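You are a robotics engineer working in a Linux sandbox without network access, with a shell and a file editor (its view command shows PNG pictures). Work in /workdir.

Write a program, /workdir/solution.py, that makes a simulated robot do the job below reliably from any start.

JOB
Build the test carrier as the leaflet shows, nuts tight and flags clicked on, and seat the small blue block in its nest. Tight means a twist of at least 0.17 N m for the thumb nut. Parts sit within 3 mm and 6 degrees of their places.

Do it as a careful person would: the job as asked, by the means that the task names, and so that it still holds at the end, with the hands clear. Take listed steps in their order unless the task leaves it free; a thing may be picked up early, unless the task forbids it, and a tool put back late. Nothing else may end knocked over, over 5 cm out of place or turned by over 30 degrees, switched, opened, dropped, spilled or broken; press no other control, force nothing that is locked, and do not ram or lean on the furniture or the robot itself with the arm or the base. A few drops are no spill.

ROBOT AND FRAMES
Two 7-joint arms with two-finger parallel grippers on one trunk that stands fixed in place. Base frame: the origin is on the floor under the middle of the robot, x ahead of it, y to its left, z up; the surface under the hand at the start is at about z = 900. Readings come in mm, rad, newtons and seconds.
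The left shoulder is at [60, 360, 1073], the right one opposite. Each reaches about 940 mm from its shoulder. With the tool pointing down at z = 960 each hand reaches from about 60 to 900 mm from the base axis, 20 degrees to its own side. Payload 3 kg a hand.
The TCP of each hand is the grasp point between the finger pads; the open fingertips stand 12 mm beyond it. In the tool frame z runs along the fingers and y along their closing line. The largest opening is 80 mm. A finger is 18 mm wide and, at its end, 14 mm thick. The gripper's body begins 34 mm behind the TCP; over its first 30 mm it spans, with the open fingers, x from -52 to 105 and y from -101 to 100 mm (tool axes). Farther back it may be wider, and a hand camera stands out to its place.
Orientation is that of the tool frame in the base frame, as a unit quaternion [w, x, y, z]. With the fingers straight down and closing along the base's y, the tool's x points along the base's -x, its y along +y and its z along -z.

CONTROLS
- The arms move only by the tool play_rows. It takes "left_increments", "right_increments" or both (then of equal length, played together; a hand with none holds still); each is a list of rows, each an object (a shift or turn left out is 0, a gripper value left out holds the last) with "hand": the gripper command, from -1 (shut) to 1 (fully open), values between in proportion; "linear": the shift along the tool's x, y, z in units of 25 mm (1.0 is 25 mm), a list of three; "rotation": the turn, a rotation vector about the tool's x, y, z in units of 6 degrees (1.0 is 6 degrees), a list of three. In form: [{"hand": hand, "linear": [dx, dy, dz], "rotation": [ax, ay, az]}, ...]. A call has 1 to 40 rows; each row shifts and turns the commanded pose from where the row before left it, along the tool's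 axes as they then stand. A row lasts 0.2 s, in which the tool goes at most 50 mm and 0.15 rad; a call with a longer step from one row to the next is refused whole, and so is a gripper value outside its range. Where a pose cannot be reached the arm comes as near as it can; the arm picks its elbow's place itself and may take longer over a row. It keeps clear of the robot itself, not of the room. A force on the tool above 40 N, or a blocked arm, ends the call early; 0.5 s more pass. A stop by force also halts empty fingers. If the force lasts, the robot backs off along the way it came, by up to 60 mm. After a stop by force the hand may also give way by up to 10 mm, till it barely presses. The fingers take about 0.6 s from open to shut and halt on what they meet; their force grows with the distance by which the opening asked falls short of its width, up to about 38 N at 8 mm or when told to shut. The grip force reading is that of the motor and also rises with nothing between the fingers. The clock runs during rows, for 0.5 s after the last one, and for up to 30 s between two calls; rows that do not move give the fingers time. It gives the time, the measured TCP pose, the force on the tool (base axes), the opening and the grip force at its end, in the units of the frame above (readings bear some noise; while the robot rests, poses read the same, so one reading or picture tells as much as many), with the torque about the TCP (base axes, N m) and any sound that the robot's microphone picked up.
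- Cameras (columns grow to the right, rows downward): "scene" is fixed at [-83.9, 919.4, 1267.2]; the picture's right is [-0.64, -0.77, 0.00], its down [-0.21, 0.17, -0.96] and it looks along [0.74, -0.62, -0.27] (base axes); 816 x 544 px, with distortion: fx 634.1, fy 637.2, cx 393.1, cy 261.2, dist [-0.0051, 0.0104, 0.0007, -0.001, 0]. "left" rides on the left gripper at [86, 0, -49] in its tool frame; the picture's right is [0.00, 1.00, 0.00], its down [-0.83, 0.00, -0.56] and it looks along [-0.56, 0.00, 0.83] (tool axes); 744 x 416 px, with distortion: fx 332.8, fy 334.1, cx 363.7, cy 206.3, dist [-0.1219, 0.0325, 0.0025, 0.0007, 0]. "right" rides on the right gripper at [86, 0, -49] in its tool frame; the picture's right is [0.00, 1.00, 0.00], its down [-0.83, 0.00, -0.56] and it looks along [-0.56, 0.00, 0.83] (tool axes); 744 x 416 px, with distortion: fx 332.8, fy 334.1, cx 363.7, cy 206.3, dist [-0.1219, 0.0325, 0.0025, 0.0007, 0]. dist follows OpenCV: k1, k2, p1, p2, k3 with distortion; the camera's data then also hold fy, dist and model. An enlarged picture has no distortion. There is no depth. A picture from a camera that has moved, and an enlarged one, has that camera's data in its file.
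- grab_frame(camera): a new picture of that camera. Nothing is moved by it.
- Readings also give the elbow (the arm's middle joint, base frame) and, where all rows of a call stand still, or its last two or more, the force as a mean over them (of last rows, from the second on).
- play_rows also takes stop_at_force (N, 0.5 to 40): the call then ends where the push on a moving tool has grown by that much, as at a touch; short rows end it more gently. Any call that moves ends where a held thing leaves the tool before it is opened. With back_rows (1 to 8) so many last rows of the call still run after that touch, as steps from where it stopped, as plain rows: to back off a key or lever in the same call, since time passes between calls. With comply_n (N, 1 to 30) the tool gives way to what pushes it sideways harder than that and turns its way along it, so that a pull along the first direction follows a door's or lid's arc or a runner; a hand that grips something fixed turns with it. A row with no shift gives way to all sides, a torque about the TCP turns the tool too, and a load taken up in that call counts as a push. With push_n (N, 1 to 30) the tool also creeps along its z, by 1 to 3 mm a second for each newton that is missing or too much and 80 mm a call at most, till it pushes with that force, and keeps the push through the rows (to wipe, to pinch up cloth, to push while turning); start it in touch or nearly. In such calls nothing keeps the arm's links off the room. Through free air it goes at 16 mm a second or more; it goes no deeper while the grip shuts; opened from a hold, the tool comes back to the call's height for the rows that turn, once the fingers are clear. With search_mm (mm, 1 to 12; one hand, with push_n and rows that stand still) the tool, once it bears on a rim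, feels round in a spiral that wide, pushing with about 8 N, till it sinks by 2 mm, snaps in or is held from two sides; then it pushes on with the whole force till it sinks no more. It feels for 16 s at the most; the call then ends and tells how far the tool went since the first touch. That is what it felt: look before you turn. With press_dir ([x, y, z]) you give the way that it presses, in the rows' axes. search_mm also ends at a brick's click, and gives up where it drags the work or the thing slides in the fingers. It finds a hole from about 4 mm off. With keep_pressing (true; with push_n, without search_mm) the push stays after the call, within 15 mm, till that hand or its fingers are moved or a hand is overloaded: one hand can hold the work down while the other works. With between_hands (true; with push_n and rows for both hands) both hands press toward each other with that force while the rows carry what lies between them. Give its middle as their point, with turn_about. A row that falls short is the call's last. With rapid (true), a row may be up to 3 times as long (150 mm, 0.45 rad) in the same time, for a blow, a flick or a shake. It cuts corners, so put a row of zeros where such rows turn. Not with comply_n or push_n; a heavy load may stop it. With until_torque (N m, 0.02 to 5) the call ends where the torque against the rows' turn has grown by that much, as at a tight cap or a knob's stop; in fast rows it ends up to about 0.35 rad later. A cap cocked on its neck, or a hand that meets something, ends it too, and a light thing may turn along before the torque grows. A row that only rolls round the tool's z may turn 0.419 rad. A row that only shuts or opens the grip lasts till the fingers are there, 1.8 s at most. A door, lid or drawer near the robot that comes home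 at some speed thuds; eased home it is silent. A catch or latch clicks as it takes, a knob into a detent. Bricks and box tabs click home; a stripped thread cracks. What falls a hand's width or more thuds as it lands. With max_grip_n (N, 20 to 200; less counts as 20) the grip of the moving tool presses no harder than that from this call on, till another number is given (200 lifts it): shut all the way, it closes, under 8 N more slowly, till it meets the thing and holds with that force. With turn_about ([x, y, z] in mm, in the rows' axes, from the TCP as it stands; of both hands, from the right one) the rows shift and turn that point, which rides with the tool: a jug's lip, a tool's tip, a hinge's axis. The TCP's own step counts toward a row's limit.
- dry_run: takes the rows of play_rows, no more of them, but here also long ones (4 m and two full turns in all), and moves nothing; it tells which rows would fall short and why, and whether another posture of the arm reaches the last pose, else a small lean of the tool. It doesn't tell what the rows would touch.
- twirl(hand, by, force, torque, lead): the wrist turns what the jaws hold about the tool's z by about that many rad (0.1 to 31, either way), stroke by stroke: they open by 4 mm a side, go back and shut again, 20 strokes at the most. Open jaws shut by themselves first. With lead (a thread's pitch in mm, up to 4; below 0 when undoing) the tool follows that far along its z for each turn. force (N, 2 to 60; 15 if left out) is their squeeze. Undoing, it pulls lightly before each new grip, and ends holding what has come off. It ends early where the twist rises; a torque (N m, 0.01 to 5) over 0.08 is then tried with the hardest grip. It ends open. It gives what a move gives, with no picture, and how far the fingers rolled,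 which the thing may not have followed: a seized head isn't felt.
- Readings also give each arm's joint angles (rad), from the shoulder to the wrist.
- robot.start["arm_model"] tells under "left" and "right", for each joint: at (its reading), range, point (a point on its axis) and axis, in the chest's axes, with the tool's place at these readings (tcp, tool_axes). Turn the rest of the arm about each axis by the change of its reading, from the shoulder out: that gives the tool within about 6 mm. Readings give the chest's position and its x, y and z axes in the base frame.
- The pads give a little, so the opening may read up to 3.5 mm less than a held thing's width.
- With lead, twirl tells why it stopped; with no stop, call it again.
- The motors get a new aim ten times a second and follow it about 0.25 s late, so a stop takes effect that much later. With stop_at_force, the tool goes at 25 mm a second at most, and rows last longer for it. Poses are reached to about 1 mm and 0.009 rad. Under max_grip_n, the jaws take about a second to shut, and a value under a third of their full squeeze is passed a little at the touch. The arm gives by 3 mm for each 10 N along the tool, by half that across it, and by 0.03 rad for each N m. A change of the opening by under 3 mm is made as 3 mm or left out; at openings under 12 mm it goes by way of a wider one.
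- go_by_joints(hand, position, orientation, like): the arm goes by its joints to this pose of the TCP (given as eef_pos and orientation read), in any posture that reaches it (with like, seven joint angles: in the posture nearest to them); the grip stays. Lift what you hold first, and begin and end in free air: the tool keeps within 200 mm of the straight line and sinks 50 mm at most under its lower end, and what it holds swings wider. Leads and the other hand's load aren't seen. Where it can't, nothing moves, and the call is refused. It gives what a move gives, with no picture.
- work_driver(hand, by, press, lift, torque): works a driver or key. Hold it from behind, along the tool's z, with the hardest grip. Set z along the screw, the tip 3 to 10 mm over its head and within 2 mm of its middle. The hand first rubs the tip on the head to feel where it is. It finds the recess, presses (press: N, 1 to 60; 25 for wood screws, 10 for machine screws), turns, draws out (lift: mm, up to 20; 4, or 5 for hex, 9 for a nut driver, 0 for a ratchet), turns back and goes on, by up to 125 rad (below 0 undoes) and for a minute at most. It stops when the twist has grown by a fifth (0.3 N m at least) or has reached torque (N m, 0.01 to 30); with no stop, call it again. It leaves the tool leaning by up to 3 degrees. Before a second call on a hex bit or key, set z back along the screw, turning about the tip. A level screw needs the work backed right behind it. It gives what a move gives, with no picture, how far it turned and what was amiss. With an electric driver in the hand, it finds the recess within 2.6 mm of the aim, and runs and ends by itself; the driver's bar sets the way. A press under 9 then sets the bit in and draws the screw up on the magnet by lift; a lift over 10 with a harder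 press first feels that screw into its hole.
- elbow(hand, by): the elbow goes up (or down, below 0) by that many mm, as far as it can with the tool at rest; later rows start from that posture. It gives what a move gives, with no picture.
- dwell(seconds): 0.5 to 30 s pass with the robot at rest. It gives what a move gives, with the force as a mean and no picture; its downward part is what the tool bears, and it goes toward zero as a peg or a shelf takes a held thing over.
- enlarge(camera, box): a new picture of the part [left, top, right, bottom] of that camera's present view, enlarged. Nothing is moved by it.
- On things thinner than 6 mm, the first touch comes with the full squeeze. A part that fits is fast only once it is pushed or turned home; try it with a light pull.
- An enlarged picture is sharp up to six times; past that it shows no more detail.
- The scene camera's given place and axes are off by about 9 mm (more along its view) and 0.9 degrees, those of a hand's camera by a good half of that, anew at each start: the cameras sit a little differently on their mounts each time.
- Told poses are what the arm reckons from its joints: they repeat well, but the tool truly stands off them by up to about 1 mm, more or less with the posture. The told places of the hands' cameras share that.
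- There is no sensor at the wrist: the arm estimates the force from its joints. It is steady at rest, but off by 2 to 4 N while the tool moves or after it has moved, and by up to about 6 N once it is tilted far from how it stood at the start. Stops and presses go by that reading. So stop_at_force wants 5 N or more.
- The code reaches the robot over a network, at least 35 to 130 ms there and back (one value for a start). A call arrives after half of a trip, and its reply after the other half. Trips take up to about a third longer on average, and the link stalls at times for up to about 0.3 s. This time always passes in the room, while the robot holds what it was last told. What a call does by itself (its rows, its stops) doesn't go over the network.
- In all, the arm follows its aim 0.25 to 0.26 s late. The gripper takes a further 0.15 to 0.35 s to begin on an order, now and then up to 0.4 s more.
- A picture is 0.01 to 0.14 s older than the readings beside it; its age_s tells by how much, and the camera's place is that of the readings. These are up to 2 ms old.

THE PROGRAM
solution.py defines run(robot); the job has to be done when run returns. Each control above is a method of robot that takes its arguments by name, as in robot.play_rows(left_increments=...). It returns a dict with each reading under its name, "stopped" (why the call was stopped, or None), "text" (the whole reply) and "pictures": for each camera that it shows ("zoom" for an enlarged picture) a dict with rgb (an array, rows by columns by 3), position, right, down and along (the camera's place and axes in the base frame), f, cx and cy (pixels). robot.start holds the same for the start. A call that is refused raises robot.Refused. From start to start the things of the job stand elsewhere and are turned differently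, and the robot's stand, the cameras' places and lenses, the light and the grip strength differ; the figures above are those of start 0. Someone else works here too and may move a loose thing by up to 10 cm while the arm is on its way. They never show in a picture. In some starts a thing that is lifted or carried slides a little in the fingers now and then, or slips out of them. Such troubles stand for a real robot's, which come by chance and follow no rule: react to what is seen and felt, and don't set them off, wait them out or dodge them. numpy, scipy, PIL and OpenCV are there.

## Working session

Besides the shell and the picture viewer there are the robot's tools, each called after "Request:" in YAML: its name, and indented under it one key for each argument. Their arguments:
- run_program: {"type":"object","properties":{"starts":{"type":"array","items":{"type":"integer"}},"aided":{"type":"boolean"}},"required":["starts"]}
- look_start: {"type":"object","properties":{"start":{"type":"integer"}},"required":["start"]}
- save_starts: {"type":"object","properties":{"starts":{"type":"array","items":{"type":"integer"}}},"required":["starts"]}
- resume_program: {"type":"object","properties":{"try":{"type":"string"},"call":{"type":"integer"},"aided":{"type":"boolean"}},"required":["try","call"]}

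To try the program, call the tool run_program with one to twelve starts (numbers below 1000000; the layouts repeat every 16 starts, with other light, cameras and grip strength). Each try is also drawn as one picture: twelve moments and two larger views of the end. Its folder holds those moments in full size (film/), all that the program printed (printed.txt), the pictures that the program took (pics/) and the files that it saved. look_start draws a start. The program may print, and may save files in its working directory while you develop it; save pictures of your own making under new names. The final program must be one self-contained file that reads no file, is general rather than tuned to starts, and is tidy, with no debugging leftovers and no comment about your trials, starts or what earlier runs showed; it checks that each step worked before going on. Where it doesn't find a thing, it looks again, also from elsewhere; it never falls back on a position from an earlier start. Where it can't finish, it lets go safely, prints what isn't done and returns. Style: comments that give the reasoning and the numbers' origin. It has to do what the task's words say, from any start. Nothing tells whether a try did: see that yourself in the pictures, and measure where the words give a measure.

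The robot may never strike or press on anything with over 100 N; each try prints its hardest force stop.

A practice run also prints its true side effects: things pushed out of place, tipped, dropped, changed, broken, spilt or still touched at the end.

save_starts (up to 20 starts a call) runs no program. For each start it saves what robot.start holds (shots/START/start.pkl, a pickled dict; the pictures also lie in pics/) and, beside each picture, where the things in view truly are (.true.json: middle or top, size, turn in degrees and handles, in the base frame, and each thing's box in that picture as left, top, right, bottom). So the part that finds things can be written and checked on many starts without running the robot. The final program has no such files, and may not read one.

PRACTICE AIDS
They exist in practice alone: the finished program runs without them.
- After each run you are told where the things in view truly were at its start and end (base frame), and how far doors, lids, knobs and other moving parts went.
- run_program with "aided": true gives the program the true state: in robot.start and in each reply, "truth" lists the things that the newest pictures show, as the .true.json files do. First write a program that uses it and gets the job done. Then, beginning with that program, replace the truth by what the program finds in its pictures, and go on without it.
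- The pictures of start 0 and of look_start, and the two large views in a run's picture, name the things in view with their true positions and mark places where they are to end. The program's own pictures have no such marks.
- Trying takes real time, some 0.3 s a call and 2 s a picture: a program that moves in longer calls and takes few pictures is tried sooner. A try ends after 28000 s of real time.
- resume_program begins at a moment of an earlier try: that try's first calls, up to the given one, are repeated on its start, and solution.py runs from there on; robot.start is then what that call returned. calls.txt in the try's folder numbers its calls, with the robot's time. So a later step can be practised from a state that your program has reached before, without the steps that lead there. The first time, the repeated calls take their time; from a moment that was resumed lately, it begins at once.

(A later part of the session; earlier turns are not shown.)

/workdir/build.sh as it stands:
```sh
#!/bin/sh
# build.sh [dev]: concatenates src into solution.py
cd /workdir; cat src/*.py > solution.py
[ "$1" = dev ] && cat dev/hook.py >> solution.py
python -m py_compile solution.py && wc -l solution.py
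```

View /tmp/m4.png

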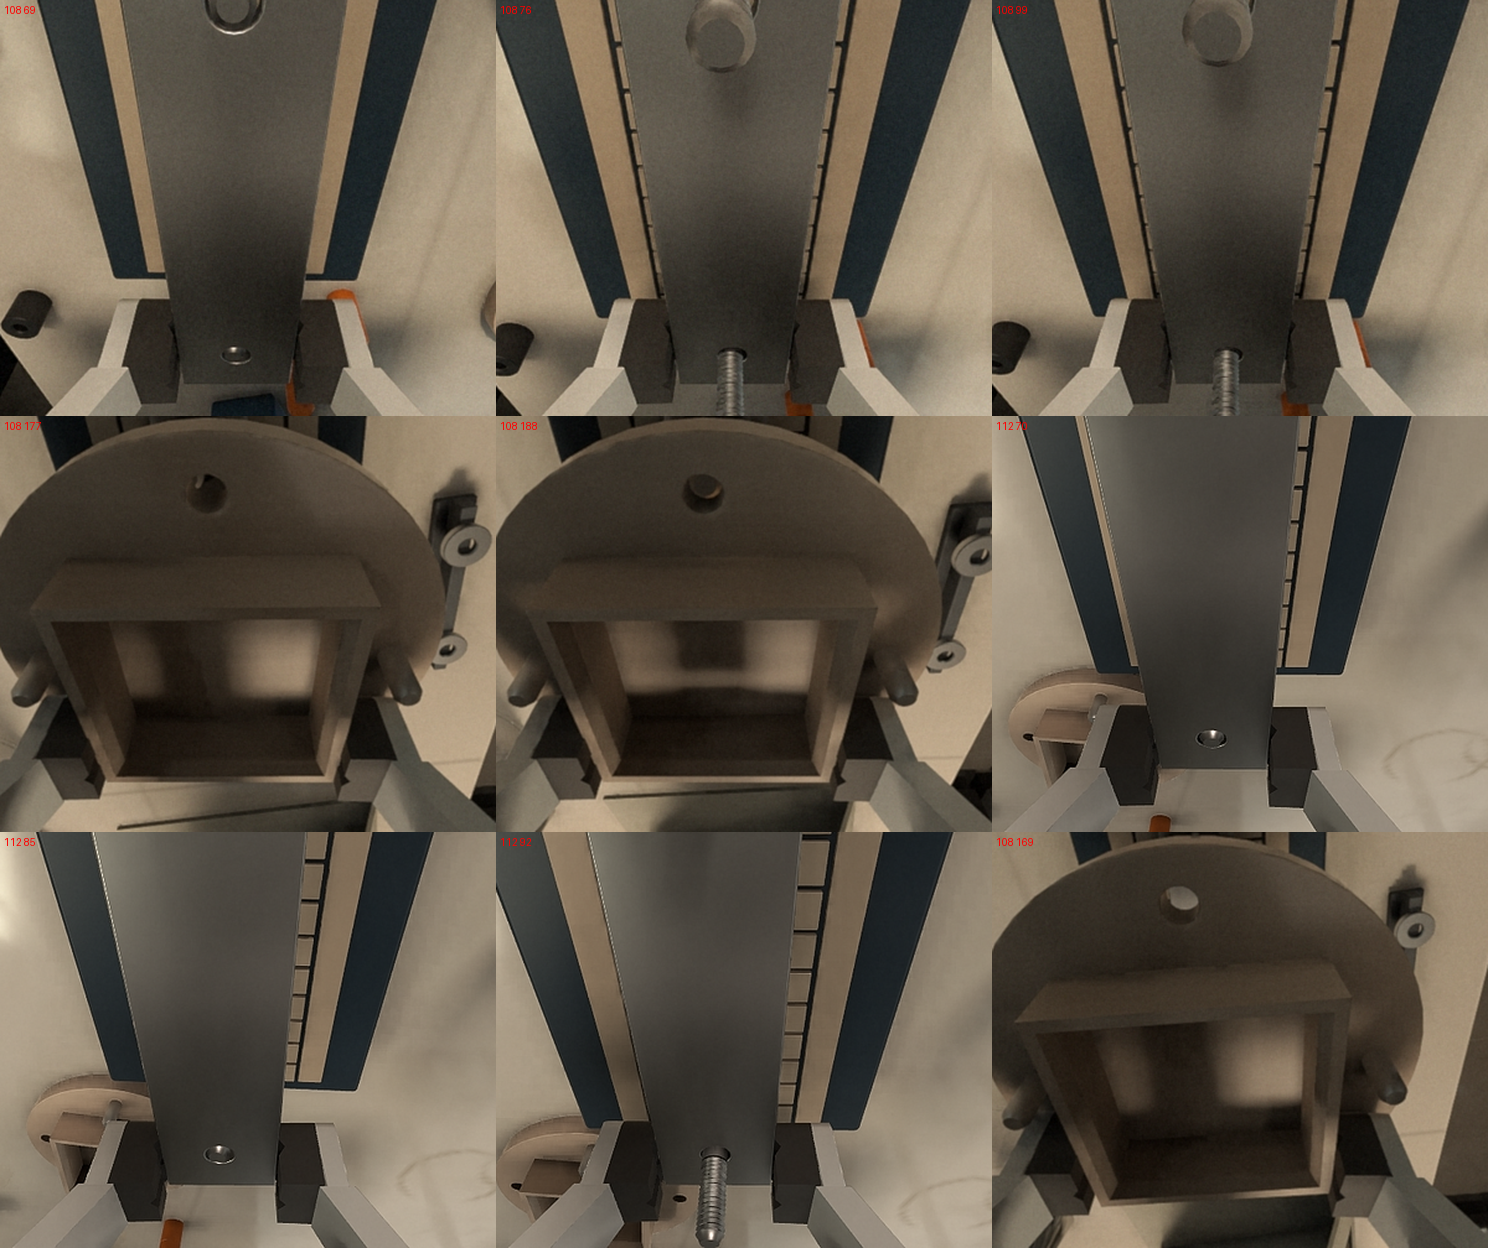

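```bash
cd /workdir && ./build.sh dev && awk 'length>120' src/*.py | wc -l
```

```text
2196 solution.py
0
```

Request:
run_program:
  starts: [1072,1074,1075,1076,1077,1078,1079,1082,1084,1087,1090,1094]
  aided: true

```text
start 1072: the program ran to its end; ended at 770 s after 402 calls; force stops 0; side effects: none; picture: runs/043_start1072/film.png
truly, at the start (base frame, mm): belt jig middle [684.0, 220.0, 935.0], turned -76.0 degrees; belt bracket middle [575.0, 375.0, 915.0], turned -2.0 degrees; carrier puck middle [658.0, 63.0, 912.0], turned -174.0 degrees; spacer middle [551.0, 23.0, 908.0], turned -44.0 degrees; washer middle [535.0, 169.0, 914.0], turned -91.0 degrees; spacer middle [553.0, 226.0, 908.0], turned 94.0 degrees; washer middle [533.0, 115.0, 914.0], turned -91.0 degrees; small block middle [942.0, 119.0, 922.0], turned -138.0 degrees; thumb nut middle [557.0, -66.0, 913.0], turned -30.0 degrees; sensor flag middle [649.0, -32.0, 913.0], turned 125.0 degrees; thumb nut middle [654.0, -153.0, 913.0], turned 57.0 degrees; sensor flag middle [702.0, -47.0, 913.0], turned -103.0 degrees; parts rest middle [575.0, 375.0, 906.0], turned -2.0 degrees; parts rest middle [534.0, 142.0, 906.0], turned -1.0 degrees; plastic cup middle [800.0, 370.0, 938.0], turned -90.0 degrees; carrier leaflet middle [631.0, 656.0, 1033.0], turned -87.0 degrees
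truly, at the end (base frame, mm): belt jig middle [684.0, 220.0, 935.0], turned -76.0 degrees; belt bracket middle [684.0, 220.0, 926.0], turned 103.0 degrees; carrier puck middle [684.0, 220.0, 956.0], turned -76.0 degrees; spacer middle [693.0, 181.0, 937.0], turned -47.0 degrees; washer middle [675.0, 259.0, 955.0], turned -77.0 degrees; spacer middle [674.0, 259.0, 937.0], turned 108.0 degrees; washer middle [693.0, 181.0, 955.0], turned -61.0 degrees; small block middle [684.0, 220.0, 976.0], turned -77.0 degrees; thumb nut middle [674.0, 259.0, 970.0], turned -23.0 degrees; sensor flag middle [645.0, 211.0, 967.0], turned 93.0 degrees; thumb nut middle [693.0, 181.0, 970.0], turned 59.0 degrees; sensor flag middle [723.0, 230.0, 967.0], turned -89.0 degrees; carrier leaflet middle [631.0, 656.0, 1033.0], turned -87.0 degrees; parts rest middle [575.0, 375.0, 906.0], turned -2.0 degrees
truly, parts that move: first lane key slides from 0 (shut) to 5 (open) mm: -0 at the start, -0 to -0 on the way, -0 at the end; main switch turns from 0 (shut) to 90 (open) degrees: 0 at the start, 0 to 0 on the way, 0 at the end; second lane key slides from 0 (shut) to 5 (open) mm: -0 at the start, -0 to -0 on the way, -0 at the end; sugar syrup pump slides from 0 (shut) to 13 (open) mm: -0 at the start, -0 to -0 on the way, -0 at the end
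The carrier is built, its nuts are tight, its flags clicked on, and the block is in its nest.

start 1074: the program ran to its end; ended at 846 s after 408 calls; force stops 0; side effects: none; picture: runs/043_start1074/film.png
truly, at the start (base frame, mm): belt jig middle [534.0, 51.0, 935.0], turned -101.0 degrees; belt bracket middle [519.0, 207.0, 915.0], turned -5.0 degrees; carrier puck middle [538.0, -135.0, 912.0], turned -106.0 degrees; spacer middle [692.0, -91.0, 908.0], turned -170.0 degrees; washer middle [413.0, 126.0, 914.0], turned -91.0 degrees; spacer middle [644.0, 109.0, 908.0], turned 165.0 degrees; washer middle [412.0, 72.0, 914.0], turned -91.0 degrees; small block middle [757.0, -160.0, 922.0], turned -89.0 degrees; thumb nut middle [660.0, -198.0, 913.0], turned -75.0 degrees; sensor flag middle [445.0, -56.0, 913.0], turned -154.0 degrees; thumb nut middle [470.0, -241.0, 913.0], turned 55.0 degrees; sensor flag middle [528.0, -257.0, 913.0], turned 106.0 degrees; parts rest middle [519.0, 207.0, 906.0], turned -5.0 degrees; plastic cup middle [700.0, 220.0, 938.0], turned -90.0 degrees; spirit measure middle [710.0, 330.0, 944.0], turned -90.0 degrees; carrier leaflet middle [539.0, 501.0, 1033.0], turned -86.0 degrees
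truly, at the end (base frame, mm): belt jig middle [534.0, 51.0, 935.0], turned -101.0 degrees; belt bracket middle [534.0, 51.0, 926.0], turned -101.0 degrees; carrier puck middle [534.0, 51.0, 956.0], turned -101.0 degrees; spacer middle [526.0, 12.0, 937.0], turned -151.0 degrees; washer middle [526.0, 12.0, 955.0], turned -116.0 degrees; spacer middle [541.0, 90.0, 937.0], turned 154.0 degrees; washer middle [542.0, 90.0, 955.0], turned -92.0 degrees; small block middle [535.0, 51.0, 976.0], turned 168.0 degrees; thumb nut middle [542.0, 90.0, 970.0], turned -65.0 degrees; sensor flag middle [495.0, 59.0, 967.0], turned 149.0 degrees; thumb nut middle [526.0, 12.0, 970.0], turned 52.0 degrees; sensor flag middle [573.0, 43.0, 967.0], turned 174.0 degrees; carrier leaflet middle [539.0, 501.0, 1033.0], turned -86.0 degrees
truly, parts that move: sugar syrup pump slides from 0 (shut) to 13 (open) mm: -0 at the start, -0 to -0 on the way, -0 at the end; main switch turns from 0 (shut) to 90 (open) degrees: 0 at the start, 0 to 0 on the way, 0 at the end
Setback: a part has slipped out of the right hand.
The carrier is built, its nuts are tight, its flags clicked on, and the block is in its nest.

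start 1075: the program ran to its end; ended at 883 s after 410 calls; force stops 0; side effects: none; picture: runs/043_start1075/film.png
truly, at the start (base frame, mm): belt jig middle [530.0, 10.0, 935.0], turned -90.0 degrees; belt bracket middle [519.0, 139.0, 915.0], turned 2.0 degrees; carrier puck middle [566.0, -139.0, 912.0], turned 91.0 degrees; spacer middle [793.0, -66.0, 908.0], turned 113.0 degrees; washer middle [430.0, 18.0, 914.0], turned -78.0 degrees; spacer middle [678.0, -47.0, 908.0], turned -81.0 degrees; washer middle [441.0, -34.0, 914.0], turned -78.0 degrees; small block middle [673.0, -216.0, 922.0], turned 24.0 degrees; thumb nut middle [433.0, -325.0, 913.0], turned 163.0 degrees; sensor flag middle [636.0, 52.0, 913.0], turned -97.0 degrees; thumb nut middle [614.0, -46.0, 913.0], turned 0.0 degrees; sensor flag middle [480.0, -137.0, 913.0], turned 157.0 degrees; spirit measure middle [710.0, 280.0, 944.0], turned -90.0 degrees; plastic cup middle [700.0, 170.0, 938.0], turned -90.0 degrees; carrier leaflet middle [534.0, 438.0, 1033.0], turned -86.0 degrees; parts rest middle [519.0, 139.0, 906.0], turned 2.0 degrees
truly, at the end (base frame, mm): belt jig middle [530.0, 10.0, 935.0], turned -90.0 degrees; belt bracket middle [530.0, 10.0, 926.0], turned 90.0 degrees; carrier puck middle [530.0, 10.0, 956.0], turned 90.0 degrees; spacer middle [530.0, -31.0, 937.0], turned 155.0 degrees; spacer middle [529.0, 50.0, 937.0], turned -81.0 degrees; washer middle [530.0, -30.0, 955.0], turned -61.0 degrees; small block middle [530.0, 10.0, 976.0], turned 0.0 degrees; thumb nut middle [530.0, -30.0, 970.0], turned 163.0 degrees; sensor flag middle [570.0, 10.0, 967.0], turned -98.0 degrees; thumb nut middle [530.0, 50.0, 970.0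], turned -9.0 degrees; sensor flag middle [490.0, 10.0, 967.0], turned 82.0 degrees; carrier leaflet middle [534.0, 438.0, 1033.0], turned -86.0 degrees
truly, parts that move: sugar syrup pump slides from 0 (shut) to 13 (open) mm: -0 at the start, -0 to -0 on the way, -0 at the end; main switch turns from 0 (shut) to 90 (open) degrees: 0 at the start, 0 to 0 on the way, 0 at the end
Setback: the spacer has moved.
The carrier is built, its nuts are tight, its flags clicked on, and the block is in its nest.

start 1076: the program ran to its end; ended at 702 s after 187 calls; force stops 0; side effects: tc washer0 on the floor; picture: runs/043_start1076/film.png
truly, at the start (base frame, mm): belt jig middle [604.0, 191.0, 935.0], turned -88.0 degrees; belt bracket middle [603.0, 311.0, 915.0], turned 13.0 degrees; carrier puck middle [797.0, 40.0, 912.0], turned -103.0 degrees; spacer middle [683.0, -1.0, 908.0], turned -111.0 degrees; washer middle [464.0, 113.0, 914.0], turned -79.0 degrees; spacer middle [472.0, 301.0, 908.0], turned 93.0 degrees; washer middle [475.0, 60.0, 914.0], turned -79.0 degrees; small block middle [580.0, -12.0, 922.0], turned 111.0 degrees; thumb nut middle [479.0, -100.0, 913.0], turned 154.0 degrees; sensor flag middle [583.0, 65.0, 913.0], turned -95.0 degrees; thumb nut middle [704.0, -163.0, 913.0], turned -127.0 degrees; sensor flag middle [611.0, -166.0, 913.0], turned 159.0 degrees; parts rest middle [603.0, 311.0, 906.0], turned 13.0 degrees; carrier leaflet middle [590.0, 594.0, 1033.0], turned -85.0 degrees; parts rest middle [470.0, 86.0, 906.0], turned 11.0 degrees; plastic cup middle [750.0, 320.0, 938.0], turned -90.0 degrees
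truly, at the end (base frame, mm): belt jig middle [604.0, 191.0, 935.0], turned -88.0 degrees; belt bracket middle [604.0, 191.0, 926.0], turned 92.0 degrees; carrier puck middle [604.0, 191.0, 957.0], turned -88.0 degrees; spacer middle [606.0, 151.0, 937.0], turned -110.0 degrees; washer middle [345.0, 1189.0, 1.0], turned 76.0 degrees; spacer middle [603.0, 231.0, 937.0], turned 85.0 degrees; washer middle [475.0, 60.0, 914.0], turned -79.0 degrees; small block middle [580.0, -12.0, 922.0], turned 111.0 degrees; thumb nut middle [479.0, -100.0, 913.0], turned 154.0 degrees; sensor flag middle [583.0, 65.0, 913.0], turned -95.0 degrees; thumb nut middle [704.0, -163.0, 913.0], turned -127.0 degrees; sensor flag middle [611.0, -166.0, 913.0], turned 159.0 degrees; carrier leaflet middle [590.0, 594.0, 1033.0], turned -85.0 degrees
truly, parts that move: main switch turns from 0 (shut) to 90 (open) degrees: 0 at the start, 0 to 0 on the way, 0 at the end; sugar syrup pump slides from 0 (shut) to 13 (open) mm: -0 at the start, -0 to -0 on the way, -0 at the end
Setback: the spacer has moved.
Setback: the robot has refused a call (it found no way there; nothing moved).
Setback: the robot has refused a call (it found no way there; nothing moved).
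Setback: the robot has refused a call (it found no way there; nothing moved).
Setback: the robot has refused a call (it found no way there; nothing moved).
Setback: the robot has refused a call (it found no way there; nothing moved).
Setback: the robot has refused a call (it found no way there; nothing moved).
Setback: the robot has refused a call (it found no way there; nothing moved).
Setback: the robot has refused a call (it found no way there; nothing moved).
Setback: the robot has refused a call (it found no way there; nothing moved).
Setback: the robot has refused a call (it found no way there; nothing moved).
Setback: the robot has refused a call (it found no way there; nothing moved).
Setback: the robot has refused a call (it found no way there; nothing moved).
Stopped: the washer could not be put in its place. Not done: washer, washer, thumb nut, thumb nut, flag, flag, block.

start 1077: the program ran to its end; ended at 799 s after 409 calls; force stops 0; side effects: none; picture: runs/043_start1077/film.png
truly, at the start (base frame, mm): belt jig middle [571.0, 53.0, 935.0], turned -96.0 degrees; belt bracket middle [630.0, 209.0, 915.0], turned 2.0 degrees; carrier puck middle [615.0, -105.0, 912.0], turned -90.0 degrees; spacer middle [531.0, 191.0, 908.0], turned -48.0 degrees; washer middle [465.0, 29.0, 914.0], turned -92.0 degrees; spacer middle [665.0, 134.0, 908.0], turned 9.0 degrees; washer middle [464.0, -25.0, 914.0], turned -92.0 degrees; small block middle [749.0, -37.0, 922.0], turned 94.0 degrees; thumb nut middle [641.0, -265.0, 913.0], turned -103.0 degrees; sensor flag middle [461.0, 176.0, 913.0], turned 83.0 degrees; thumb nut middle [476.0, -85.0, 913.0], turned -38.0 degrees; sensor flag middle [575.0, -259.0, 913.0], turned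 49.0 degrees; carrier leaflet middle [571.0, 477.0, 1033.0], turned -83.0 degrees; parts rest middle [630.0, 209.0, 906.0], turned 2.0 degrees; parts rest middle [464.0, 2.0, 906.0], turned -2.0 degrees; spirit measure middle [760.0, 330.0, 944.0], turned -90.0 degrees
truly, at the end (base frame, mm): belt jig middle [571.0, 53.0, 935.0], turned -96.0 degrees; belt bracket middle [571.0, 53.0, 926.0], turned 84.0 degrees; carrier puck middle [572.0, 53.0, 956.0], turned -97.0 degrees; spacer middle [567.0, 13.0, 937.0], turned -54.0 degrees; washer middle [575.0, 93.0, 955.0], turned 115.0 degrees; spacer middle [576.0, 92.0, 937.0], turned 2.0 degrees; washer middle [567.0, 13.0, 955.0], turned -96.0 degrees; small block middle [572.0, 53.0, 976.0], turned 83.0 degrees; thumb nut middle [567.0, 13.0, 970.0], turned -106.0 degrees; sensor flag middle [532.0, 58.0, 967.0], turned 17.0 degrees; thumb nut middle [576.0, 92.0, 970.0], turned -52.0 degrees; sensor flag middle [611.0, 49.0, 967.0], turned 73.0 degrees; carrier leaflet middle [571.0, 477.0, 1033.0], turned -83.0 degrees
truly, parts that move: main switch turns from 0 (shut) to 90 (open) degrees: 0 at the start, 0 to 0 on the way, 0 at the end
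The carrier is built, its nuts are tight, its flags clicked on, and the block is in its nest.

start 1078: the program ran to its end; ended at 848 s after 409 calls; force stops 0; side effects: none; picture: runs/043_start1078/film.png
truly, at the start (base frame, mm): belt jig middle [594.0, 76.0, 935.0], turned -105.0 degrees; belt bracket middle [568.0, 214.0, 915.0], turned 0.0 degrees; carrier puck middle [586.0, -89.0, 912.0], turned -172.0 degrees; spacer middle [770.0, 27.0, 908.0], turned -23.0 degrees; washer middle [472.0, 62.0, 914.0], turned -100.0 degrees; spacer middle [492.0, -147.0, 908.0], turned 49.0 degrees; washer middle [462.0, 9.0, 914.0], turned -100.0 degrees; small block middle [808.0, -48.0, 922.0], turned -18.0 degrees; thumb nut middle [719.0, -72.0, 913.0], turned -36.0 degrees; sensor flag middle [463.0, -39.0, 913.0], turned -26.0 degrees; thumb nut middle [555.0, -247.0, 913.0], turned -99.0 degrees; sensor flag middle [671.0, -169.0, 913.0], turned -12.0 degrees; carrier leaflet middle [577.0, 464.0, 1033.0], turned -88.0 degrees; parts rest middle [568.0, 214.0, 906.0], turned 0.0 degrees; plastic cup middle [750.0, 220.0, 938.0], turned -90.0 degrees; parts rest middle [467.0, 36.0, 906.0], turned -10.0 degrees
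truly, at the end (base frame, mm): belt jig middle [593.0, 76.0, 935.0], turned -106.0 degrees; belt bracket middle [593.0, 76.0, 926.0], turned 75.0 degrees; carrier puck middle [594.0, 76.0, 956.0], turned 74.0 degrees; spacer middle [604.0, 114.0, 937.0], turned -24.0 degrees; washer middle [604.0, 115.0, 955.0], turned -90.0 degrees; spacer middle [583.0, 37.0, 937.0], turned 62.0 degrees; washer middle [582.0, 37.0, 955.0], turned -89.0 degrees; small block middle [594.0, 76.0, 976.0], turned 74.0 degrees; thumb nut middle [604.0, 115.0, 970.0], turned -44.0 degrees; sensor flag middle [632.0, 65.0, 967.0], turned -117.0 degrees; thumb nut middle [583.0, 37.0, 970.0], turned -94.0 degrees; sensor flag middle [555.0, 86.0, 967.0], turned 3.0 degrees; carrier leaflet middle [577.0, 464.0, 1033.0], turned -88.0 degrees
truly, parts that move: main switch turns from 0 (shut) to 90 (open) degrees: 0 at the start, 0 to 0 on the way, 0 at the end; sugar syrup pump slides from 0 (shut) to 13 (open) mm: -0 at the start, -0 to -0 on the way, -0 at the end
Setback: the puck has moved.
The carrier is built, its nuts are tight, its flags clicked on, and the block is in its nest.

start 1079: the program ran to its end; ended at 874 s after 405 calls; force stops 0; side effects: none; picture: runs/043_start1079/film.png
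truly, at the start (base frame, mm): belt jig middle [611.0, 164.0, 935.0], turned 170.0 degrees; belt bracket middle [605.0, 261.0, 915.0], turned -6.0 degrees; carrier puck middle [657.0, -97.0, 912.0], turned 68.0 degrees; spacer middle [546.0, -68.0, 908.0], turned 31.0 degrees; washer middle [482.0, 194.0, 914.0], turned -103.0 degrees; spacer middle [495.0, 85.0, 908.0], turned -135.0 degrees; washer middle [470.0, 142.0, 914.0], turned -103.0 degrees; small block middle [660.0, 57.0, 922.0], turned -111.0 degrees; thumb nut middle [646.0, -254.0, 913.0], turned 148.0 degrees; sensor flag middle [557.0, 25.0, 913.0], turned -21.0 degrees; thumb nut middle [532.0, -212.0, 913.0], turned 3.0 degrees; sensor flag middle [470.0, -219.0, 913.0], turned -80.0 degrees; carrier leaflet middle [570.0, 537.0, 1033.0], turned -83.0 degrees; parts rest middle [605.0, 261.0, 906.0], turned -6.0 degrees; parts rest middle [476.0, 168.0, 906.0], turned -13.0 degrees; plastic cup middle [750.0, 270.0, 938.0], turned -90.0 degrees
truly, at the end (base frame, mm): belt jig middle [608.0, 165.0, 935.0], turned 169.0 degrees; belt bracket middle [607.0, 165.0, 926.0], turned -11.0 degrees; carrier puck middle [608.0, 165.0, 956.0], turned 169.0 degrees; spacer middle [647.0, 157.0, 937.0], turned 49.0 degrees; washer middle [568.0, 173.0, 955.0], turned -162.0 degrees; spacer middle [569.0, 172.0, 937.0], turned -124.0 degrees; washer middle [646.0, 157.0, 955.0], turned -178.0 degrees; small block middle [607.0, 165.0, 976.0], turned 168.0 degrees; thumb nut middle [647.0, 157.0, 970.0], turned 160.0 degrees; sensor flag middle [600.0, 126.0, 967.0], turned -62.0 degrees; thumb nut middle [568.0, 172.0, 970.0], turned 10.0 degrees; sensor flag middle [616.0, 204.0, 967.0], turned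 -91.0 degrees; carrier leaflet middle [570.0, 537.0, 1033.0], turned -83.0 degrees
truly, parts that move: main switch turns from 0 (shut) to 90 (open) degrees: 0 at the start, 0 to 0 on the way, 0 at the end; first lane key slides from 0 (shut) to 5 (open) mm: -0 at the start, -0 to -0 on the way, -0 at the end; second lane key slides from 0 (shut) to 5 (open) mm: -0 at the start, -0 to -0 on the way, -0 at the end
Setback: the spacer has moved.
The carrier is built, its nuts are tight, its flags clicked on, and the block is in its nest.

start 1082: the program ran to its end; ended at 798 s after 389 calls; force stops 0; side effects: none; picture: runs/043_start1082/film.png
truly, at the start (base frame, mm): belt jig middle [672.0, 73.0, 935.0], turned 86.0 degrees; belt bracket middle [560.0, 248.0, 915.0], turned -27.0 degrees; carrier puck middle [574.0, -92.0, 912.0], turned 78.0 degrees; spacer middle [730.0, 183.0, 908.0], turned 86.0 degrees; washer middle [562.0, 168.0, 914.0], turned -93.0 degrees; spacer middle [845.0, 72.0, 908.0], turned 154.0 degrees; washer middle [559.0, 114.0, 914.0], turned -93.0 degrees; small block middle [769.0, 38.0, 922.0], turned -11.0 degrees; thumb nut middle [642.0, -204.0, 913.0], turned 8.0 degrees; sensor flag middle [720.0, -37.0, 913.0], turned -110.0 degrees; thumb nut middle [672.0, -48.0, 913.0], turned -14.0 degrees; sensor flag middle [552.0, 56.0, 913.0], turned -61.0 degrees; carrier leaflet middle [629.0, 528.0, 1033.0], turned -90.0 degrees; parts rest middle [560.0, 248.0, 906.0], turned -27.0 degrees; parts rest middle [560.0, 141.0, 906.0], turned -3.0 degrees; plastic cup middle [800.0, 270.0, 938.0], turned -90.0 degrees
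truly, at the end (base frame, mm): belt jig middle [672.0, 73.0, 935.0], turned 86.0 degrees; belt bracket middle [672.0, 73.0, 926.0], turned -94.0 degrees; carrier puck middle [672.0, 74.0, 956.0], turned 86.0 degrees; spacer middle [675.0, 113.0, 937.0], turned 98.0 degrees; washer middle [670.0, 33.0, 955.0], turned -94.0 degrees; spacer middle [669.0, 33.0, 937.0], turned 150.0 degrees; washer middle [675.0, 113.0, 955.0], turned -108.0 degrees; small block middle [672.0, 74.0, 976.0], turned -4.0 degrees; thumb nut middle [670.0, 34.0, 970.0], turned -6.0 degrees; sensor flag middle [712.0, 71.0, 967.0], turned 126.0 degrees; thumb nut middle [675.0, 113.0, 970.0], turned -22.0 degrees; sensor flag middle [632.0, 76.0, 967.0], turned -34.0 degrees; carrier leaflet middle [629.0, 528.0, 1033.0], turned -90.0 degrees
truly, parts that move: main switch turns from 0 (shut) to 90 (open) degrees: 0 at the start, 0 to 0 on the way, 0 at the end; sugar syrup pump slides from 0 (shut) to 13 (open) mm: -0 at the start, -0 to -0 on the way, -0 at the end
The carrier is built, its nuts are tight, its flags clicked on, and the block is in its nest.

start 1084: the program ran to its end; ended at 897 s after 420 calls; force stops 0; side effects: none; picture: runs/043_start1084/film.png
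truly, at the start (base frame, mm): belt jig middle [576.0, 80.0, 935.0], turned -93.0 degrees; belt bracket middle [545.0, 222.0, 915.0], turned -29.0 degrees; carrier puck middle [748.0, -36.0, 912.0], turned -15.0 degrees; spacer middle [663.0, 121.0, 908.0], turned 82.0 degrees; washer middle [481.0, 150.0, 914.0], turned -89.0 degrees; spacer middle [464.0, -33.0, 908.0], turned -175.0 degrees; washer middle [482.0, 96.0, 914.0], turned -89.0 degrees; small block middle [573.0, -164.0, 922.0], turned -74.0 degrees; thumb nut middle [686.0, -255.0, 913.0], turned -179.0 degrees; sensor flag middle [602.0, -105.0, 913.0], turned 118.0 degrees; thumb nut middle [820.0, -207.0, 913.0], turned 21.0 degrees; sensor flag middle [623.0, -38.0, 913.0], turned 67.0 degrees; parts rest middle [545.0, 222.0, 906.0], turned -29.0 degrees; parts rest middle [481.0, 123.0, 906.0], turned 1.0 degrees; plastic cup middle [760.0, 100.0, 938.0], turned -90.0 degrees; carrier leaflet middle [586.0, 516.0, 1033.0], turned -87.0 degrees
truly, at the end (base frame, mm): belt jig middle [575.0, 80.0, 935.0], turned -94.0 degrees; belt bracket middle [576.0, 80.0, 926.0], turned -94.0 degrees; carrier puck middle [575.0, 80.0, 956.0], turned 85.0 degrees; spacer middle [578.0, 120.0, 937.0], turned 78.0 degrees; washer middle [578.0, 119.0, 955.0], turned -115.0 degrees; spacer middle [573.0, 40.0, 937.0], turned -168.0 degrees; washer middle [572.0, 40.0, 955.0], turned -152.0 degrees; small block middle [575.0, 80.0, 976.0], turned -5.0 degrees; thumb nut middle [578.0, 120.0, 970.0], turned 179.0 degrees; sensor flag middle [536.0, 83.0, 967.0], turned 98.0 degrees; thumb nut middle [572.0, 40.0, 970.0], turned 22.0 degrees; sensor flag middle [615.0, 76.0, 967.0], turned -12.0 degrees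; carrier leaflet middle [586.0, 516.0, 1033.0], turned -87.0 degrees
truly, parts that move: main switch turns from 0 (shut) to 90 (open) degrees: 0 at the start, 0 to 0 on the way, 0 at the end; sugar syrup pump slides from 0 (shut) to 13 (open) mm: -0 at the start, -0 to -0 on the way, -0 at the end; first lane key slides from 0 (shut) to 5 (open) mm: -0 at the start, -0 to -0 on the way, -0 at the end; first cup carrier slides from 0 (shut) to 395 (open) mm: 0 at the start, 0 to 0 on the way, 0 at the end
Setback: the washer has not come along.
The carrier is built, its nuts are tight, its flags clicked on, and the block is in its nest.

start 1087: the program ran to its end; ended at 817 s after 398 calls; force stops 0; side effects: none; picture: runs/043_start1087/film.png
truly, at the start (base frame, mm): belt jig middle [623.0, 32.0, 935.0], turned -100.0 degrees; belt bracket middle [561.0, 160.0, 915.0], turned -14.0 degrees; carrier puck middle [706.0, -183.0, 912.0], turned -153.0 degrees; spacer middle [867.0, -71.0, 908.0], turned -64.0 degrees; washer middle [527.0, 31.0, 914.0], turned -106.0 degrees; spacer middle [547.0, -78.0, 908.0], turned -4.0 degrees; washer middle [513.0, -21.0, 914.0], turned -106.0 degrees; small block middle [769.0, -61.0, 922.0], turned 68.0 degrees; thumb nut middle [501.0, -179.0, 913.0], turned -165.0 degrees; sensor flag middle [732.0, 87.0, 913.0], turned 70.0 degrees; thumb nut middle [572.0, -144.0, 913.0], turned 106.0 degrees; sensor flag middle [605.0, -309.0, 913.0], turned 57.0 degrees; parts rest middle [561.0, 160.0, 906.0], turned -14.0 degrees; carrier leaflet middle [624.0, 427.0, 1033.0], turned -87.0 degrees; parts rest middle [520.0, 5.0, 906.0], turned -16.0 degrees; plastic cup middle [800.0, 170.0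, 938.0], turned -90.0 degrees
truly, at the end (base frame, mm): belt jig middle [623.0, 31.0, 935.0], turned -99.0 degrees; belt bracket middle [624.0, 31.0, 926.0], turned 81.0 degrees; carrier puck middle [624.0, 32.0, 956.0], turned -99.0 degrees; spacer middle [617.0, -8.0, 937.0], turned -68.0 degrees; washer middle [630.0, 71.0, 955.0], turned -78.0 degrees; spacer middle [630.0, 71.0, 937.0], turned 18.0 degrees; washer middle [617.0, -7.0, 955.0], turned -99.0 degrees; small block middle [624.0, 32.0, 976.0], turned 81.0 degrees; thumb nut middle [617.0, -8.0, 970.0], turned 179.0 degrees; sensor flag middle [584.0, 38.0, 967.0], turned 61.0 degrees; thumb nut middle [630.0, 71.0, 970.0], turned 118.0 degrees; sensor flag middle [663.0, 25.0, 967.0], turned 93.0 degrees; carrier leaflet middle [624.0, 427.0, 1033.0], turned -87.0 degrees
truly, parts that move: main switch turns from 0 (shut) to 90 (open) degrees: 0 at the start, 0 to 0 on the way, 0 at the end; sugar syrup pump slides from 0 (shut) to 13 (open) mm: -0 at the start, -0 to -0 on the way, -0 at the end; first lane key slides from 0 (shut) to 5 (open) mm: -0 at the start, -0 to -0 on the way, -0 at the end; second lane key slides from 0 (shut) to 5 (open) mm: -0 at the start, -0 to -0 on the way, -0 at the end
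The carrier is built, its nuts are tight, its flags clicked on, and the block is in its nest.

start 1090: the program ran to its end; ended at 918 s after 432 calls; force stops 0; side effects: none; picture: runs/043_start1090/film.png
truly, at the start (base frame, mm): belt jig middle [534.0, 51.0, 935.0], turned -101.0 degrees; belt bracket middle [519.0, 207.0, 915.0], turned -5.0 degrees; carrier puck middle [538.0, -135.0, 912.0], turned -106.0 degrees; spacer middle [692.0, -91.0, 908.0], turned -170.0 degrees; washer middle [413.0, 126.0, 914.0], turned -91.0 degrees; spacer middle [644.0, 109.0, 908.0], turned 165.0 degrees; washer middle [412.0, 72.0, 914.0], turned -91.0 degrees; small block middle [757.0, -160.0, 922.0], turned -89.0 degrees; thumb nut middle [660.0, -198.0, 913.0], turned -75.0 degrees; sensor flag middle [445.0, -56.0, 913.0], turned -154.0 degrees; thumb nut middle [470.0, -241.0, 913.0], turned 55.0 degrees; sensor flag middle [528.0, -257.0, 913.0], turned 106.0 degrees; parts rest middle [519.0, 207.0, 906.0], turned -5.0 degrees; plastic cup middle [700.0, 220.0, 938.0], turned -90.0 degrees; carrier leaflet middle [539.0, 501.0, 1033.0], turned -86.0 degrees; spirit measure middle [710.0, 330.0, 944.0], turned -90.0 degrees
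truly, at the end (base frame, mm): belt jig middle [534.0, 51.0, 935.0], turned -101.0 degrees; belt bracket middle [534.0, 51.0, 926.0], turned -100.0 degrees; carrier puck middle [534.0, 51.0, 956.0], turned -101.0 degrees; spacer middle [526.0, 12.0, 937.0], turned -151.0 degrees; washer middle [527.0, 12.0, 955.0], turned -116.0 degrees; spacer middle [542.0, 90.0, 937.0], turned 155.0 degrees; washer middle [542.0, 90.0, 955.0], turned -115.0 degrees; small block middle [534.0, 52.0, 976.0], turned -11.0 degrees; thumb nut middle [542.0, 90.0, 970.0], turned -66.0 degrees; sensor flag middle [495.0, 58.0, 967.0], turned 135.0 degrees; thumb nut middle [527.0, 11.0, 970.0], turned 25.0 degrees; sensor flag middle [573.0, 44.0, 967.0], turned 144.0 degrees; carrier leaflet middle [539.0, 501.0, 1033.0], turned -86.0 degrees
truly, parts that move: sugar syrup pump slides from 0 (shut) to 13 (open) mm: -0 at the start, -0 to -0 on the way, -0 at the end; main switch turns from 0 (shut) to 90 (open) degrees: 0 at the start, 0 to 0 on the way, 0 at the end
Setback: a part has slipped out of the right hand.
The carrier is built, its nuts are tight, its flags clicked on, and the block is in its nest.

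start 1094: the program ran to its end; ended at 769 s after 385 calls; force stops 0; side effects: none; picture: runs/043_start1094/film.png
truly, at the start (base frame, mm): belt jig middle [594.0, 76.0, 935.0], turned -105.0 degrees; belt bracket middle [568.0, 214.0, 915.0], turned 0.0 degrees; carrier puck middle [586.0, -89.0, 912.0], turned -172.0 degrees; spacer middle [770.0, 27.0, 908.0], turned -23.0 degrees; washer middle [472.0, 62.0, 914.0], turned -100.0 degrees; spacer middle [492.0, -147.0, 908.0], turned 49.0 degrees; washer middle [462.0, 9.0, 914.0], turned -100.0 degrees; small block middle [808.0, -48.0, 922.0], turned -18.0 degrees; thumb nut middle [719.0, -72.0, 913.0], turned -36.0 degrees; sensor flag middle [463.0, -39.0, 913.0], turned -26.0 degrees; thumb nut middle [555.0, -247.0, 913.0], turned -99.0 degrees; sensor flag middle [671.0, -169.0, 913.0], turned -12.0 degrees; parts rest middle [568.0, 214.0, 906.0], turned 0.0 degrees; carrier leaflet middle [577.0, 464.0, 1033.0], turned -88.0 degrees; plastic cup middle [750.0, 220.0, 938.0], turned -90.0 degrees; parts rest middle [467.0, 36.0, 906.0], turned -10.0 degrees
truly, at the end (base frame, mm): belt jig middle [594.0, 76.0, 935.0], turned -105.0 degrees; belt bracket middle [594.0, 75.0, 926.0], turned 75.0 degrees; carrier puck middle [594.0, 76.0, 956.0], turned -105.0 degrees; spacer middle [605.0, 114.0, 937.0], turned -22.0 degrees; washer middle [604.0, 114.0, 955.0], turned -89.0 degrees; spacer middle [583.0, 38.0, 937.0], turned 64.0 degrees; washer middle [584.0, 37.0, 955.0], turned -90.0 degrees; small block middle [594.0, 76.0, 976.0], turned -16.0 degrees; thumb nut middle [604.0, 114.0, 970.0], turned -53.0 degrees; sensor flag middle [555.0, 87.0, 967.0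], turned 64.0 degrees; thumb nut middle [583.0, 37.0, 970.0], turned -95.0 degrees; sensor flag middle [632.0, 66.0, 967.0], turned 17.0 degrees; carrier leaflet middle [577.0, 464.0, 1033.0], turned -88.0 degrees
truly, parts that move: main switch turns from 0 (shut) to 90 (open) degrees: 0 at the start, 0 to 0 on the way, 0 at the end; sugar syrup pump slides from 0 (shut) to 13 (open) mm: -0 at the start, -0 to -0 on the way, -0 at the end; first lane key slides from 0 (shut) to 5 (open) mm: -0 at the start, -0 to -0 on the way, -0 at the end
The carrier is built, its nuts are tight, its flags clicked on, and the block is in its nest.
```

```bash
cd /workdir; cat dev/lg.sh; grep -n "^>\|^!!!" runs/043_start1076/log.txt | sed -n 20,75p | cut -c1-130
```

```text
#!/bin/sh
# lg.sh RUN from-pattern to-pattern
awk -v a="$2" -v b="$3" 'index($0,a){p=1} p{print} p&&b!=""&&index($0,b){exit}' runs/$1/log.txt | sed 's/stopped in row \([0-9]*\) ([a-z]* hand): the force on the tool changed by as much.*/STOP(force) row \1/; s/play_ //; s/  */ /g; s/\[ /[/g; s/ truetilt/ tt/g' | cut -c1-${W:-200}
151:> choose_grasp spacer [273 real, 37 cpu]
166:> place spacer [302 real, 37 cpu]
175:> ease_past spacer [319 real, 38 cpu]
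181:> inspect spacer [345 real, 38 cpu]
185:> pick spacer [347 real, 38 cpu]
186:> choose_grasp spacer [347 real, 38 cpu]
201:> place spacer [375 real, 39 cpu]
210:> ease_past spacer [394 real, 39 cpu]
216:> inspect spacer [435 real, 39 cpu]
220:> pick puck [437 real, 39 cpu]
221:> choose_grasp puck [437 real, 39 cpu]
236:> place puck [484 real, 45 cpu]
244:> ease_past puck [501 real, 46 cpu]
251:> ease_past puck [534 real, 46 cpu]
260:> inspect puck [581 real, 47 cpu]
264:> pick washer [585 real, 47 cpu]
265:> choose_grasp washer [585 real, 47 cpu]
280:> place washer [621 real, 47 cpu]
283:!!! Setback: the robot has refused a call (it found no way there; nothing moved).
284:> place washer [630 real, 48 cpu]
287:!!! Setback: the robot has refused a call (it found no way there; nothing moved).
288:> set_aside washer [633 real, 48 cpu]
291:!!! Setback: the robot has refused a call (it found no way there; nothing moved).
292:> set_aside washer [771 real, 127 cpu]
295:!!! Setback: the robot has refused a call (it found no way there; nothing moved).
296:> set_aside washer [897 real, 208 cpu]
299:!!! Setback: the robot has refused a call (it found no way there; nothing moved).
300:> set_aside washer [1017 real, 280 cpu]
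303:!!! Setback: the robot has refused a call (it found no way there; nothing moved).
304:> set_aside washer [1145 real, 360 cpu]
307:!!! Setback: the robot has refused a call (it found no way there; nothing moved).
308:> set_aside washer [1275 real, 442 cpu]
311:!!! Setback: the robot has refused a call (it found no way there; nothing moved).
312:> set_aside washer [1402 real, 520 cpu]
315:!!! Setback: the robot has refused a call (it found no way there; nothing moved).
316:> set_aside washer [1524 real, 600 cpu]
319:!!! Setback: the robot has refused a call (it found no way there; nothing moved).
320:> set_aside washer [1654 real, 683 cpu]
323:!!! Setback: the robot has refused a call (it found no way there; nothing moved).
324:> set_aside washer [1790 real, 763 cpu]
327:!!! Setback: the robot has refused a call (it found no way there; nothing moved).
328:!!! Stopped: the washer could not be put in its place. Not done: washer, washer, thumb nut, thumb nut, flag, flag, block.
329:> set_aside washer [1928 real, 842 cpu]
```

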